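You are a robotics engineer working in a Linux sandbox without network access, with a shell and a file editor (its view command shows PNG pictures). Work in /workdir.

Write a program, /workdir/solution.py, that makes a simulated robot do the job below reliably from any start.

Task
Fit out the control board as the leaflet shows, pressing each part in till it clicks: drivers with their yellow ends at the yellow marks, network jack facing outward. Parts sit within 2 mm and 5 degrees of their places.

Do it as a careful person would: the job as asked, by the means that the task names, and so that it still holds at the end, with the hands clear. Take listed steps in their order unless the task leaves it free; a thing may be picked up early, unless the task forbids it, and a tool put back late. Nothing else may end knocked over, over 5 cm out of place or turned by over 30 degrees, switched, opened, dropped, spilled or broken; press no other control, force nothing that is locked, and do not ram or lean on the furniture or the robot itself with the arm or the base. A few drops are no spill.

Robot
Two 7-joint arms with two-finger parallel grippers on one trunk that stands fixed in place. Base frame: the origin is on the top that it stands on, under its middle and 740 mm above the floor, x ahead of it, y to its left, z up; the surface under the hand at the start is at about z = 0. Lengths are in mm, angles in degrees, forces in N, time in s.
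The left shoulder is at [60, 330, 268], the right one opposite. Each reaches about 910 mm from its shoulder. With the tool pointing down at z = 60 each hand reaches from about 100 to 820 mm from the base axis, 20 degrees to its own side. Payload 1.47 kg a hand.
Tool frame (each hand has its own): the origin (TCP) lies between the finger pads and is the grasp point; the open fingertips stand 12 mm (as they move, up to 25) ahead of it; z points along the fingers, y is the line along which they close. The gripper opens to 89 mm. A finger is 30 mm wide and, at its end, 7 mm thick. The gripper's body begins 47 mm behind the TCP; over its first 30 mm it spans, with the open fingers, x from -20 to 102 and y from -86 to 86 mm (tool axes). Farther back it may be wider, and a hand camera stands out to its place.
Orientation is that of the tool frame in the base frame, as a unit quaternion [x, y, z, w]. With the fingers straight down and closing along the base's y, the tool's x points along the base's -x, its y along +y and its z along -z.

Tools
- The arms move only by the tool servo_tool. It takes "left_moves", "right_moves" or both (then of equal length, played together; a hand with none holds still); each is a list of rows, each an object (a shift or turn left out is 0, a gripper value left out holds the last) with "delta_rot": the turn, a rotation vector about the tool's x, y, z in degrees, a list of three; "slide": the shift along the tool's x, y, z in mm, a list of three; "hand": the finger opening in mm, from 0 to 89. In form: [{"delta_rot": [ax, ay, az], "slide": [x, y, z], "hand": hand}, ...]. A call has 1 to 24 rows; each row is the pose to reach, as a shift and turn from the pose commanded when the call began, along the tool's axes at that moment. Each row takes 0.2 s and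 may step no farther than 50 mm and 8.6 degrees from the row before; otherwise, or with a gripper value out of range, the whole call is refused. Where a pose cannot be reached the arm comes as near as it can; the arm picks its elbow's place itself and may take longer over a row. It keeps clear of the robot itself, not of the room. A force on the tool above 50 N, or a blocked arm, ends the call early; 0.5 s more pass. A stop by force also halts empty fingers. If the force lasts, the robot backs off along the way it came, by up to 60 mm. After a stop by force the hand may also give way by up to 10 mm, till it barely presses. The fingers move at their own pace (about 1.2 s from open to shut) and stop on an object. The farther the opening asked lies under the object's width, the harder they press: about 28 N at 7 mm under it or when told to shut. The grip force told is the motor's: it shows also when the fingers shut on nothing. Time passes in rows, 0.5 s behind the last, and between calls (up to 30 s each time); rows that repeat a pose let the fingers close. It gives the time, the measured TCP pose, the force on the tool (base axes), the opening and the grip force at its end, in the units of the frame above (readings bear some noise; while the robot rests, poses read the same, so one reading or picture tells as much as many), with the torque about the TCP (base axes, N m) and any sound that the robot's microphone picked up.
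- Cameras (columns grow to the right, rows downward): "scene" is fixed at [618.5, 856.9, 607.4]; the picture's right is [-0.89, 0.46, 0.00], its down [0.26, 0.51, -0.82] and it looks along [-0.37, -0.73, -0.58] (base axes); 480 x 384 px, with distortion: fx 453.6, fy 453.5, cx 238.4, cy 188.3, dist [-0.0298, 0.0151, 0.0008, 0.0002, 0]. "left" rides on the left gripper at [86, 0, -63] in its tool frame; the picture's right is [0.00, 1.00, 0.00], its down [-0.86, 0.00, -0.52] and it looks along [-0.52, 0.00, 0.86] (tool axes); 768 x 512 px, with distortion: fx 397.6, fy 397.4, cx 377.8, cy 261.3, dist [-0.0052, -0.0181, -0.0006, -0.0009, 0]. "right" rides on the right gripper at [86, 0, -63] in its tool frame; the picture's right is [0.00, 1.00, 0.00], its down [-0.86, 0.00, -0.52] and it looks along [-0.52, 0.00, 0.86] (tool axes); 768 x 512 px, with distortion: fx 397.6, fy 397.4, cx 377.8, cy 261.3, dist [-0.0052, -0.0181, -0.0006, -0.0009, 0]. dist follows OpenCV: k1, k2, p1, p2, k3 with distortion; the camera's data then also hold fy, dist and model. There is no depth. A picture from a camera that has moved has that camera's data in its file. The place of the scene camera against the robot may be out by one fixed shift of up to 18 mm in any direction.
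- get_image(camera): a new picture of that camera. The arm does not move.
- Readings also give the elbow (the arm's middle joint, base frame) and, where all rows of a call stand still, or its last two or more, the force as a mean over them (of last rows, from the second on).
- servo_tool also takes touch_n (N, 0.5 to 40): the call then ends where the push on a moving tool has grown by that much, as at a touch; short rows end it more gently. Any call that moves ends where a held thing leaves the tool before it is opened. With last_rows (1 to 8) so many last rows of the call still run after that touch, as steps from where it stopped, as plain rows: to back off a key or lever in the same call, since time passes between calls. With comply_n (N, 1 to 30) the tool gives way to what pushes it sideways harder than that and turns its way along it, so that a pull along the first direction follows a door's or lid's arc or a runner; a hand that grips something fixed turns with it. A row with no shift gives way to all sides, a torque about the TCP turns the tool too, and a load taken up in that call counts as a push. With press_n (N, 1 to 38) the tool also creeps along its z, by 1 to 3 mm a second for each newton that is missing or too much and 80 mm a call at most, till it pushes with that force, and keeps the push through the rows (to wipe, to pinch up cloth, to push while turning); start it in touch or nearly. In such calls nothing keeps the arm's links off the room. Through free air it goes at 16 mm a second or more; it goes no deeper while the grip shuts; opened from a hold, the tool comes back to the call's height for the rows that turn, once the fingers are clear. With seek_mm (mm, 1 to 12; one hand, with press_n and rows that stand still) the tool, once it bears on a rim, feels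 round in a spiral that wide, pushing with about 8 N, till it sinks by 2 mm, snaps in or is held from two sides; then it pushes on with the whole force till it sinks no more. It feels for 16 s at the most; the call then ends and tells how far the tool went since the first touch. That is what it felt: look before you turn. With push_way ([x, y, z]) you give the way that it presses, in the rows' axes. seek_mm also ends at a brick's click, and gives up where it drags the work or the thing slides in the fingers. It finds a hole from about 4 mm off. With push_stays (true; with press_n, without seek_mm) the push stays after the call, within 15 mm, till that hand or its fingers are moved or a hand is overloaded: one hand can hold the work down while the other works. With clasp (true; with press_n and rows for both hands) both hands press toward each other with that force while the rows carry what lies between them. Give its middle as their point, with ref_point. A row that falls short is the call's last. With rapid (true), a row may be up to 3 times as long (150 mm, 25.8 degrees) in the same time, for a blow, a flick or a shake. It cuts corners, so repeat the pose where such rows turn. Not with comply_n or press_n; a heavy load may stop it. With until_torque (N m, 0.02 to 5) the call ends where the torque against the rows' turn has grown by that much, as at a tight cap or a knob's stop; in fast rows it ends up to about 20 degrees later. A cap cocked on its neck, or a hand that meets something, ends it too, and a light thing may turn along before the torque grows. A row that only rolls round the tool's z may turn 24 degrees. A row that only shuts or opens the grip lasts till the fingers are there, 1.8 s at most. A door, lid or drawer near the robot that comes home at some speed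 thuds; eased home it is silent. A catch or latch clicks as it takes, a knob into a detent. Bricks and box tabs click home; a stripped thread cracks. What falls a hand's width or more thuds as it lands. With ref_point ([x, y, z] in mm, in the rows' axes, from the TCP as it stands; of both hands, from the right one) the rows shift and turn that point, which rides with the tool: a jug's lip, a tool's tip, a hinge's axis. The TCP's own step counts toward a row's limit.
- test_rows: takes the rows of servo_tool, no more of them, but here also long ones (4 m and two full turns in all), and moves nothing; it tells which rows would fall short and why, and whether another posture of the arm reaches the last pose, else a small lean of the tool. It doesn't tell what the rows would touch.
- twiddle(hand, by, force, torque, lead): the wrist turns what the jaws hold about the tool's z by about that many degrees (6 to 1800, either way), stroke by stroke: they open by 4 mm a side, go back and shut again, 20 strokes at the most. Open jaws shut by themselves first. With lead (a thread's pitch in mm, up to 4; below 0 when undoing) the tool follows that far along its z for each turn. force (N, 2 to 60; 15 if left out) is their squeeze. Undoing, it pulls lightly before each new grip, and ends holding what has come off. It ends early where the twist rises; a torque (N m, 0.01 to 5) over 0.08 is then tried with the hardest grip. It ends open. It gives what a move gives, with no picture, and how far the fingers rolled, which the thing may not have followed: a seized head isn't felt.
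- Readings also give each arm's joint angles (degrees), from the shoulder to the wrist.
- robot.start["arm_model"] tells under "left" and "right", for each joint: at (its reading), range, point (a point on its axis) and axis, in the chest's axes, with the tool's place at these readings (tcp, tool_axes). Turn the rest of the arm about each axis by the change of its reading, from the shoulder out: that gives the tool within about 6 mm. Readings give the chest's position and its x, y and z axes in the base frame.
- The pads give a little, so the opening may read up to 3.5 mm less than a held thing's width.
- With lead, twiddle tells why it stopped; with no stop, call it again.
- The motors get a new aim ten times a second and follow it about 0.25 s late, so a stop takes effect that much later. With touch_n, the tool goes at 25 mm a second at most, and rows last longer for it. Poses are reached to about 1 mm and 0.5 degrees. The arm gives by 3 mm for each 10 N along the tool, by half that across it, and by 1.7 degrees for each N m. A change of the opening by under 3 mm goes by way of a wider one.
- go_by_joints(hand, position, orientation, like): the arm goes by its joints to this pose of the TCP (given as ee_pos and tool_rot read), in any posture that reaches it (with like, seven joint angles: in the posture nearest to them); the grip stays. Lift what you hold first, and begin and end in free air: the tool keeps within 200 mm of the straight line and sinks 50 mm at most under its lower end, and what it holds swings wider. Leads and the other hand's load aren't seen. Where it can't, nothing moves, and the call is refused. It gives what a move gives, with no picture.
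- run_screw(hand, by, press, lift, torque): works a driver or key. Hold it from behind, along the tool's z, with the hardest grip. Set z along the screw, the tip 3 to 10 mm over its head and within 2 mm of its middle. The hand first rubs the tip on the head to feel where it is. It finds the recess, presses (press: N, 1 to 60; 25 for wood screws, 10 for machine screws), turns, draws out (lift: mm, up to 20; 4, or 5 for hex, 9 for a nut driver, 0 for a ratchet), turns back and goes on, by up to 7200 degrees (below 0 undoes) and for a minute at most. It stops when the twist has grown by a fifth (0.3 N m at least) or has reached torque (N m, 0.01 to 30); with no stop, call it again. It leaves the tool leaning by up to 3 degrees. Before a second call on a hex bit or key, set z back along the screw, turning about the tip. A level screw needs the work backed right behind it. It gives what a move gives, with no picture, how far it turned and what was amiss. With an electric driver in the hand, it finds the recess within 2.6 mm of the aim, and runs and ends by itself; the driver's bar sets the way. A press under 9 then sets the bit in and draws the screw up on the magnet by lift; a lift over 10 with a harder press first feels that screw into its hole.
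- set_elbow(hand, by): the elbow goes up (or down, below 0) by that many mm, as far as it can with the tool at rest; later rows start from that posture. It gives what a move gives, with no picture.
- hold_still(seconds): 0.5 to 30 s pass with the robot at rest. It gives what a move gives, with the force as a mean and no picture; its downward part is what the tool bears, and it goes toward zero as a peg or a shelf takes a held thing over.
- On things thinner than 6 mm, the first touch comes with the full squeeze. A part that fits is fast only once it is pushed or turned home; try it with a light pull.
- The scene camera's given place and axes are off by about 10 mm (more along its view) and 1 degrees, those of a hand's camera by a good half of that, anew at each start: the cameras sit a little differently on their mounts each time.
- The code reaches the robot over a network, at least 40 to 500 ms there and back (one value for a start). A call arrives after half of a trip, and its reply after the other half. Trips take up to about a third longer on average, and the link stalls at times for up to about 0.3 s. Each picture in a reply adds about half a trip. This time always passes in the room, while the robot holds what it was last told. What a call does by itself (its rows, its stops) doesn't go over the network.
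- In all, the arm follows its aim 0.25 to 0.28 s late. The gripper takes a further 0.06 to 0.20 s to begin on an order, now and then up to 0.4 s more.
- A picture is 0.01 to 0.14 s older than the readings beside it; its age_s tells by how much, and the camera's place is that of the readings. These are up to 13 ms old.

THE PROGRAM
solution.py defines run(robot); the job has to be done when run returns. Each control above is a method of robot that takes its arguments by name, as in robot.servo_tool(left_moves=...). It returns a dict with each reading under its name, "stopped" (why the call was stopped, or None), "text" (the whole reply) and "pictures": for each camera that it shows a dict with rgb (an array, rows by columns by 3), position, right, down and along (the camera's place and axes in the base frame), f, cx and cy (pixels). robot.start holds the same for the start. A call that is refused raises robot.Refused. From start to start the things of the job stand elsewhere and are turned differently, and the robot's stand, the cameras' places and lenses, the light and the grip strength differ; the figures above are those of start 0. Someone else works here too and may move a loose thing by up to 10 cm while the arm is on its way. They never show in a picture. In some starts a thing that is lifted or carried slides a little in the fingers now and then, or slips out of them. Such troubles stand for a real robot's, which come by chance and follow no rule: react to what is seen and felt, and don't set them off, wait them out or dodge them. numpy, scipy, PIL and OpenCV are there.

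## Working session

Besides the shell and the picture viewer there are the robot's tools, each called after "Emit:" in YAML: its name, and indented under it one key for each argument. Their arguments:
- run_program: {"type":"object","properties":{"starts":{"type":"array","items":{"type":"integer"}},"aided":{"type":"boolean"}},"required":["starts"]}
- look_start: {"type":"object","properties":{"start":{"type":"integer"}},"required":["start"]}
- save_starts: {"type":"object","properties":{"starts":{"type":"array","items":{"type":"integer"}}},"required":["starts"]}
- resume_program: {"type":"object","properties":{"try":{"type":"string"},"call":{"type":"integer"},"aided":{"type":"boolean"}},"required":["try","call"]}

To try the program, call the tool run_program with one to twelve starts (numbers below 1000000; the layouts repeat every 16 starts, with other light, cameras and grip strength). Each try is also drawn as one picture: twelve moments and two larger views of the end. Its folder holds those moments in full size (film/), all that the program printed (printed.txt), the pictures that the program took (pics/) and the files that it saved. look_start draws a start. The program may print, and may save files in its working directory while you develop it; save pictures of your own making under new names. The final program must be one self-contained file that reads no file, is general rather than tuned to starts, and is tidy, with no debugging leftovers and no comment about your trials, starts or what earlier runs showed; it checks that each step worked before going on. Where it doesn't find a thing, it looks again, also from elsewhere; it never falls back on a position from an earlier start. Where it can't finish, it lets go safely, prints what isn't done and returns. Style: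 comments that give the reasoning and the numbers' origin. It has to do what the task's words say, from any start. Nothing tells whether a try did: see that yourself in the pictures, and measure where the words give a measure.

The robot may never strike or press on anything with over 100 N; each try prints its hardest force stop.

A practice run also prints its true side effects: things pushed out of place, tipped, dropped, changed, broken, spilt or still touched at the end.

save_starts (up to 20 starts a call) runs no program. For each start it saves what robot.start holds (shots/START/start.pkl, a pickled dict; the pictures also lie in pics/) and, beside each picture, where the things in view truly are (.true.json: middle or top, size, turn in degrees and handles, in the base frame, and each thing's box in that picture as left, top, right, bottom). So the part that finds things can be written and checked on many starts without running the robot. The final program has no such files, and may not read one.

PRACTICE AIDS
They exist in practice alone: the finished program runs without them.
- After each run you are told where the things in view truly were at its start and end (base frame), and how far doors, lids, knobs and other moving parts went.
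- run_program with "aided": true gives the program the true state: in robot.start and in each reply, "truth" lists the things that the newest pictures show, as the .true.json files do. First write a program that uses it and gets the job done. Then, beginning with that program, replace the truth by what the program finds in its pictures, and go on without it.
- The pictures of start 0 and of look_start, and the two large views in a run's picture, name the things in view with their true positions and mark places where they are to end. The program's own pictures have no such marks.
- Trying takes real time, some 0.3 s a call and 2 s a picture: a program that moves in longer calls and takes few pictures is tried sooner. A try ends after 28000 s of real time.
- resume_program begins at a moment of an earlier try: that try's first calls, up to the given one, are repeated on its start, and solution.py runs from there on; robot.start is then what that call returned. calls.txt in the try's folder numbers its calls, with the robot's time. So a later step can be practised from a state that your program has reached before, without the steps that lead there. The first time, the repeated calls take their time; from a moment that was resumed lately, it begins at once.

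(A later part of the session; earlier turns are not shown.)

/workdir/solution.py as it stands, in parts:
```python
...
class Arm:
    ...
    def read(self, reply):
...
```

View /workdir/v/hs0.png

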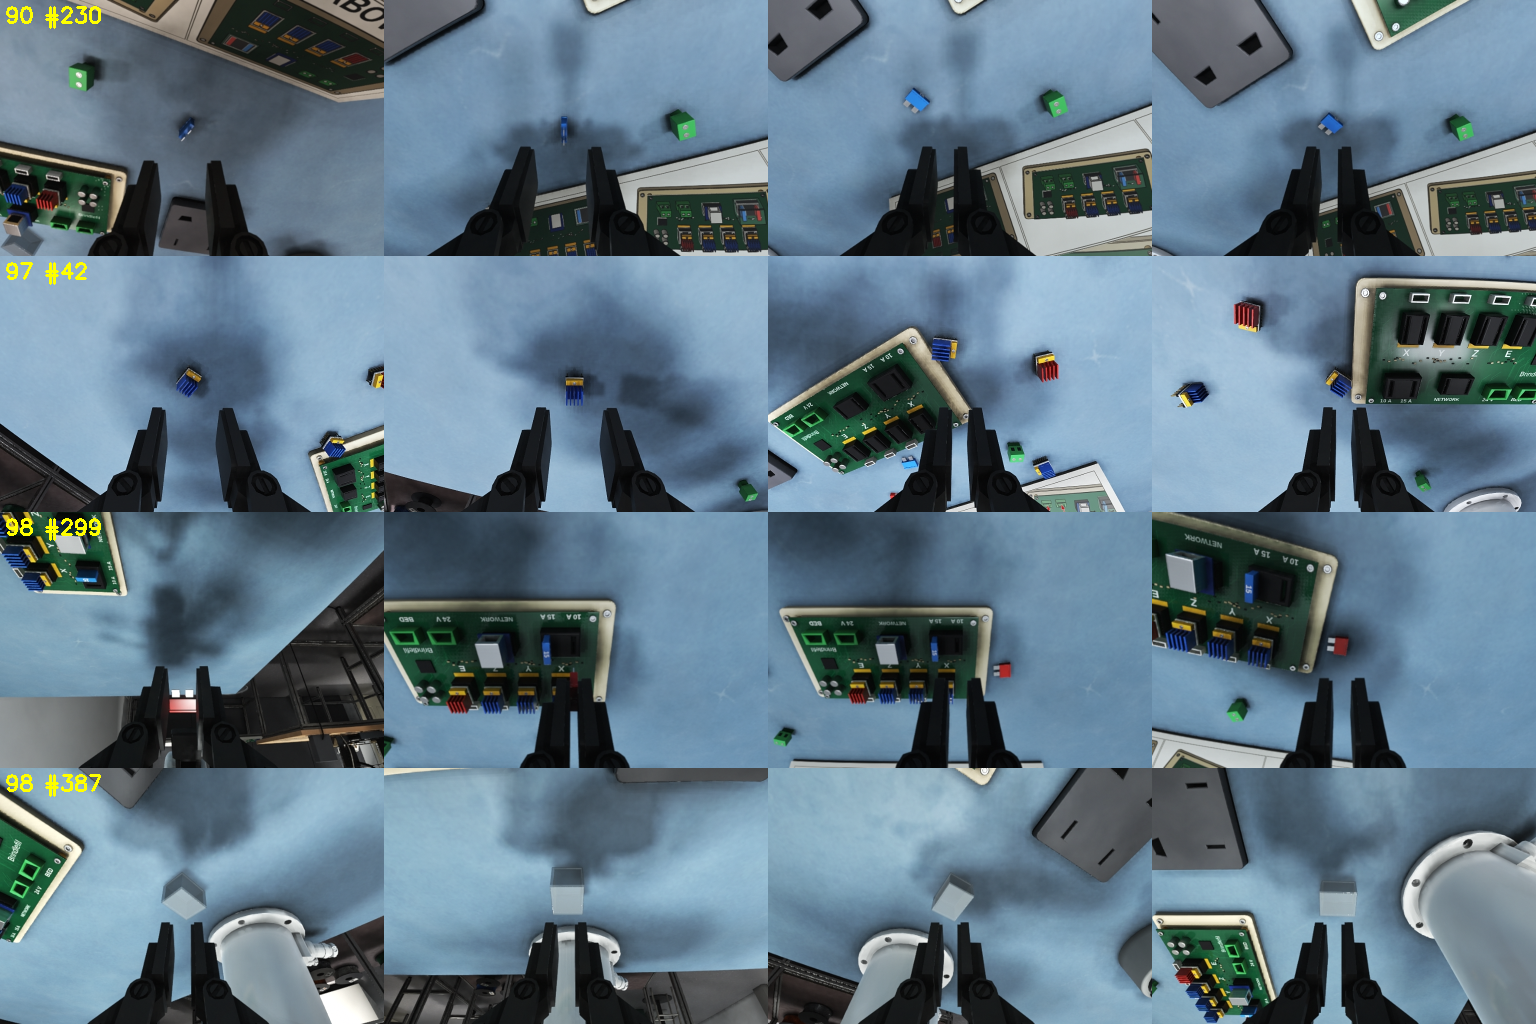

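```bash
cd /workdir && md5sum solution.py final_036.py && cat probe.py && ls -d */036_start79 036_start79 2>/dev/null; ls | head -80
```

```text
b6c182eec25a316398ff207585da8d3d  solution.py
b6c182eec25a316398ff207585da8d3d  final_036.py
import numpy as np
def run(robot):
    r=robot.hold_still(seconds=.5);seen={}
    side=min(('left','right'),key=lambda s:np.linalg.norm(np.array(r[s+'_ee_pos'])[:2]-[320,185]))
    for move in (None,[0,40,-30],[0,-45,0],[0,-40,0],[-40,40,0]):
        if move:robot.servo_tool(**{side+'_moves':[{'slide':(np.array(move)*k/2).tolist(),'hand':80} for k in (1,2,2)]})
        for cam in (side,'scene'):
            for t in robot.get_image(camera=cam)['truth']:
                if 'rack' not in t['name'] and 'leaflet' not in t['name']:seen[t['name'],tuple(t['centre'])]=(t['tilt'],t['yaw'])
    print('; '.join(f"{n.replace(' motor','')} {[int(x) for x in c]} tilt {v[0]} yaw {v[1]:.0f}" for (n,c),v in sorted(seen.items())))
runs/036_start79
__pycache__
an1.py
avg.py
avg2.py
ba.py
ba2.py
base.py
build.py
cal.py
cal14.pkl
cal14.py
cal14b.pkl
cal14b.py
calls.py
cam.py
cmp.py
col.npy
col.py
col2.py
collect.py
colplot.py
crops.py
d2.py
d3.py
d48.py
d49.py
d50.py
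d53.py
d54.py
d55.py
d56.py
d57.py
d62.py
d65.py
d65b.py
data.py
dbg.py
dbl.py
dbl2.py
dc.py
dc2.py
dc3.py
dc4.py
dev.py
e1.py
e2.py
e9.py
endpic.py
ev.py
ex.py
ex3.py
fh.py
final_036.py
fitboard.py
fitparts.py
fp2.py
g1.out
g2.out
g3.out
geo.py
grab.py
grab2.py
h.pkl
hs.py
idstat.py
idv.py
lab.pkl
lab.py
lay.py
lg.py
lg2.py
mc.py
mont.py
o1.py
o1.txt
o2.txt
old_motion.py
own.py
p0.out
```

```bash
cd /workdir && for t in 036_start79 036_start82 036_start87; do tail -n 2 runs/$t/calls.txt | cut -c1-150; done; cp probe.py solution.py
```

```text
316 505.6 s get_image
317 509.6 s go_by_joints
428 676.0 s get_image
429 679.2 s go_by_joints
331 574.7 s get_image
332 579.7 s go_by_joints
```

Emit:
resume_program:
  try: "036_start79"
  call: 316
  aided: true

```text
start 79: the program ran to its end; ended at 515 s after 15 calls; force stops 0; side effects: none; picture: runs/038_start79/film.png
truly, at the start (base frame, mm): blue motor driver middle [629.0, 331.0, 11.0], turned -104.0 degrees; blue motor driver middle [374.0, 414.0, 11.0], turned 38.0 degrees; blue motor driver middle [529.0, 479.0, 11.0], turned 3.0 degrees; red motor driver middle [603.0, 274.0, 11.0], turned 123.0 degrees; network module middle [491.0, 210.0, 12.0], turned 48.0 degrees; red fuse middle [295.0, 162.0, 18.0], turned -28.0 degrees; blue fuse middle [238.0, 277.0, 2.0], turned 13.0 degrees; fuse cover middle [164.0, -89.0, 13.0], turned 46.0 degrees; terminal block middle [44.0, 98.0, 11.0], turned -83.0 degrees; terminal block middle [89.0, 44.0, 11.0], turned -71.0 degrees; control board leaflet middle [539.0, 15.0, 133.0], turned -132.0 degrees; fuse rack middle [194.0, 88.0, 7.0], turned -135.0 degrees
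truly, at the end (base frame, mm): blue motor driver middle [368.0, 200.0, 29.0], turned -135.0 degrees; blue motor driver middle [390.0, 221.0, 29.0], turned -135.0 degrees; blue motor driver middle [411.0, 243.0, 29.0], turned -135.0 degrees; red motor driver middle [347.0, 179.0, 29.0], turned -135.0 degrees; network module middle [341.0, 243.0, 30.0], turned -135.0 degrees; red fuse middle [382.0, 287.0, 28.0], turned 45.0 degrees; blue fuse middle [368.0, 273.0, 28.0], turned -135.0 degrees; fuse cover middle [375.0, 280.0, 29.0], turned 45.0 degrees; terminal block middle [305.0, 219.0, 28.0], turned -135.0 degrees; terminal block middle [284.0, 198.0, 28.0], turned -135.0 degrees; fuse rack middle [194.0, 88.0, 7.0], turned -135.0 degrees; control board leaflet middle [539.0, 15.0, 133.0], turned -132.0 degrees
blue fuse [368, 273, 28] tilt 1 yaw -135; blue driver [368, 200, 29] tilt 0 yaw -135; blue driver [390, 221, 29] tilt 0 yaw -135; blue driver [411, 243, 29] tilt 0 yaw -135; fuse cover [375, 280, 29] tilt 0 yaw 45; network module [341, 243, 30] tilt 0 yaw -135; red fuse [382, 287, 28] tilt 2 yaw 45; red driver [347, 179, 29] tilt 0 yaw -135; terminal block [284, 198, 28] tilt 0 yaw -135; terminal block [305, 219, 28] tilt 0 yaw -135
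```

Emit:
resume_program:
  try: "036_start82"
  call: 428
  aided: true

```text
start 82: the program ran to its end; ended at 686 s after 15 calls; force stops 0; side effects: none; picture: runs/039_start82/film.png
truly, at the start (base frame, mm): blue motor driver middle [279.0, 417.0, 11.0], turned 14.0 degrees; blue motor driver middle [269.0, 306.0, 11.0], turned 53.0 degrees; blue motor driver middle [558.0, 325.0, 11.0], turned -3.0 degrees; red motor driver middle [571.0, 269.0, 11.0], turned -169.0 degrees; network module middle [502.0, 390.0, 12.0], turned -35.0 degrees; red fuse middle [559.0, 206.0, 2.0], turned 173.0 degrees; blue fuse middle [423.0, 48.0, 2.0], turned -30.0 degrees; fuse cover middle [154.0, 239.0, 13.0], turned -47.0 degrees; terminal block middle [465.0, 151.0, 11.0], turned -20.0 degrees; terminal block middle [321.0, -4.0, 11.0], turned -155.0 degrees; control board leaflet middle [572.0, 1.0, 133.0], turned -135.0 degrees; fuse rack middle [194.0, 88.0, 7.0], turned -135.0 degrees
truly, at the end (base frame, mm): blue motor driver middle [390.0, 221.0, 29.0], turned -135.0 degrees; blue motor driver middle [368.0, 200.0, 29.0], turned -135.0 degrees; blue motor driver middle [411.0, 243.0, 29.0], turned -135.0 degrees; red motor driver middle [347.0, 179.0, 29.0], turned -135.0 degrees; network module middle [341.0, 243.0, 29.0], turned -135.0 degrees; red fuse middle [382.0, 287.0, 28.0], turned -135.0 degrees; blue fuse middle [368.0, 273.0, 28.0], turned -135.0 degrees; fuse cover middle [375.0, 280.0, 29.0], turned -135.0 degrees; terminal block middle [284.0, 198.0, 28.0], turned -135.0 degrees; terminal block middle [305.0, 219.0, 28.0], turned -135.0 degrees; fuse rack middle [194.0, 88.0, 7.0], turned -135.0 degrees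; control board leaflet middle [572.0, 1.0, 133.0], turned -135.0 degrees
blue fuse [368, 273, 28] tilt 0 yaw -135; blue driver [368, 200, 29] tilt 0 yaw -135; blue driver [390, 221, 29] tilt 0 yaw -135; blue driver [411, 243, 29] tilt 0 yaw -135; fuse cover [375, 280, 29] tilt 0 yaw -135; network module [341, 243, 29] tilt 0 yaw -135; red fuse [382, 287, 28] tilt 1 yaw -135; red driver [347, 179, 29] tilt 0 yaw -135; terminal block [284, 198, 28] tilt 0 yaw -135; terminal block [305, 219, 28] tilt 0 yaw -135
```

Emit:
resume_program:
  try: "036_start87"
  call: 331
  aided: true

```text
start 87: the program ran to its end; ended at 587 s after 15 calls; force stops 0; side effects: none; picture: runs/040_start87/film.png
truly, at the start (base frame, mm): blue motor driver middle [420.0, 440.0, 11.0], turned 69.0 degrees; blue motor driver middle [304.0, 319.0, 11.0], turned -146.0 degrees; blue motor driver middle [482.0, 314.0, 11.0], turned -100.0 degrees; red motor driver middle [452.0, 275.0, 11.0], turned -129.0 degrees; network module middle [245.0, 405.0, 12.0], turned 13.0 degrees; red fuse middle [287.0, 147.0, 18.0], turned -17.0 degrees; blue fuse middle [370.0, 181.0, 18.0], turned -114.0 degrees; fuse cover middle [188.0, -103.0, 13.0], turned 129.0 degrees; terminal block middle [241.0, 1.0, 11.0], turned -5.0 degrees; terminal block middle [122.0, 166.0, 11.0], turned -135.0 degrees; control board leaflet middle [520.0, -37.0, 133.0], turned -138.0 degrees
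truly, at the end (base frame, mm): blue motor driver middle [340.0, 172.0, 29.0], turned -135.0 degrees; blue motor driver middle [319.0, 151.0, 29.0], turned -135.0 degrees; blue motor driver middle [298.0, 129.0, 29.0], turned -135.0 degrees; red motor driver middle [276.0, 108.0, 29.0], turned -135.0 degrees; network module middle [270.0, 172.0, 30.0], turned -135.0 degrees; red fuse middle [311.0, 216.0, 28.0], turned 45.0 degrees; blue fuse middle [297.0, 202.0, 28.0], turned 45.0 degrees; fuse cover middle [304.0, 209.0, 29.0], turned 45.0 degrees; terminal block middle [214.0, 127.0, 28.0], turned -135.0 degrees; terminal block middle [235.0, 148.0, 28.0], turned -135.0 degrees; fuse rack middle [124.0, 18.0, 7.0], turned -135.0 degrees; control board leaflet middle [520.0, -37.0, 133.0], turned -138.0 degrees
blue fuse [297, 202, 28] tilt 0 yaw 45; blue driver [298, 129, 29] tilt 0 yaw -135; blue driver [319, 151, 29] tilt 0 yaw -135; blue driver [340, 172, 29] tilt 0 yaw -135; fuse cover [304, 209, 29] tilt 0 yaw 45; network module [270, 172, 30] tilt 1 yaw -135; red fuse [311, 216, 28] tilt 0 yaw 45; red driver [276, 108, 29] tilt 0 yaw -135; terminal block [214, 127, 28] tilt 0 yaw -135; terminal block [235, 148, 28] tilt 0 yaw -135
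```

```bash
cd /workdir && cp final_036.py solution.py && md5sum solution.py
```

```text
b6c182eec25a316398ff207585da8d3d  solution.py
```

```bash
cd /workdir && md5sum solution.py final_036.py && cmp solution.py final_036.py && python -c "
import ast;t=ast.parse(open('solution.py').read());print([n.name for n in t.body if isinstance(n,ast.FunctionDef) and n.name=='run'])" && wc -l solution.py && grep -nE "truth|open\(|pickle|np\.load|imread|imwrite" solution.py; ls runs | tail -n 6
```

```text
b6c182eec25a316398ff207585da8d3d  solution.py
b6c182eec25a316398ff207585da8d3d  final_036.py
['run']
2332 solution.py
037_start97
037_start98
037_start99
038_start79
039_start82
040_start87
```

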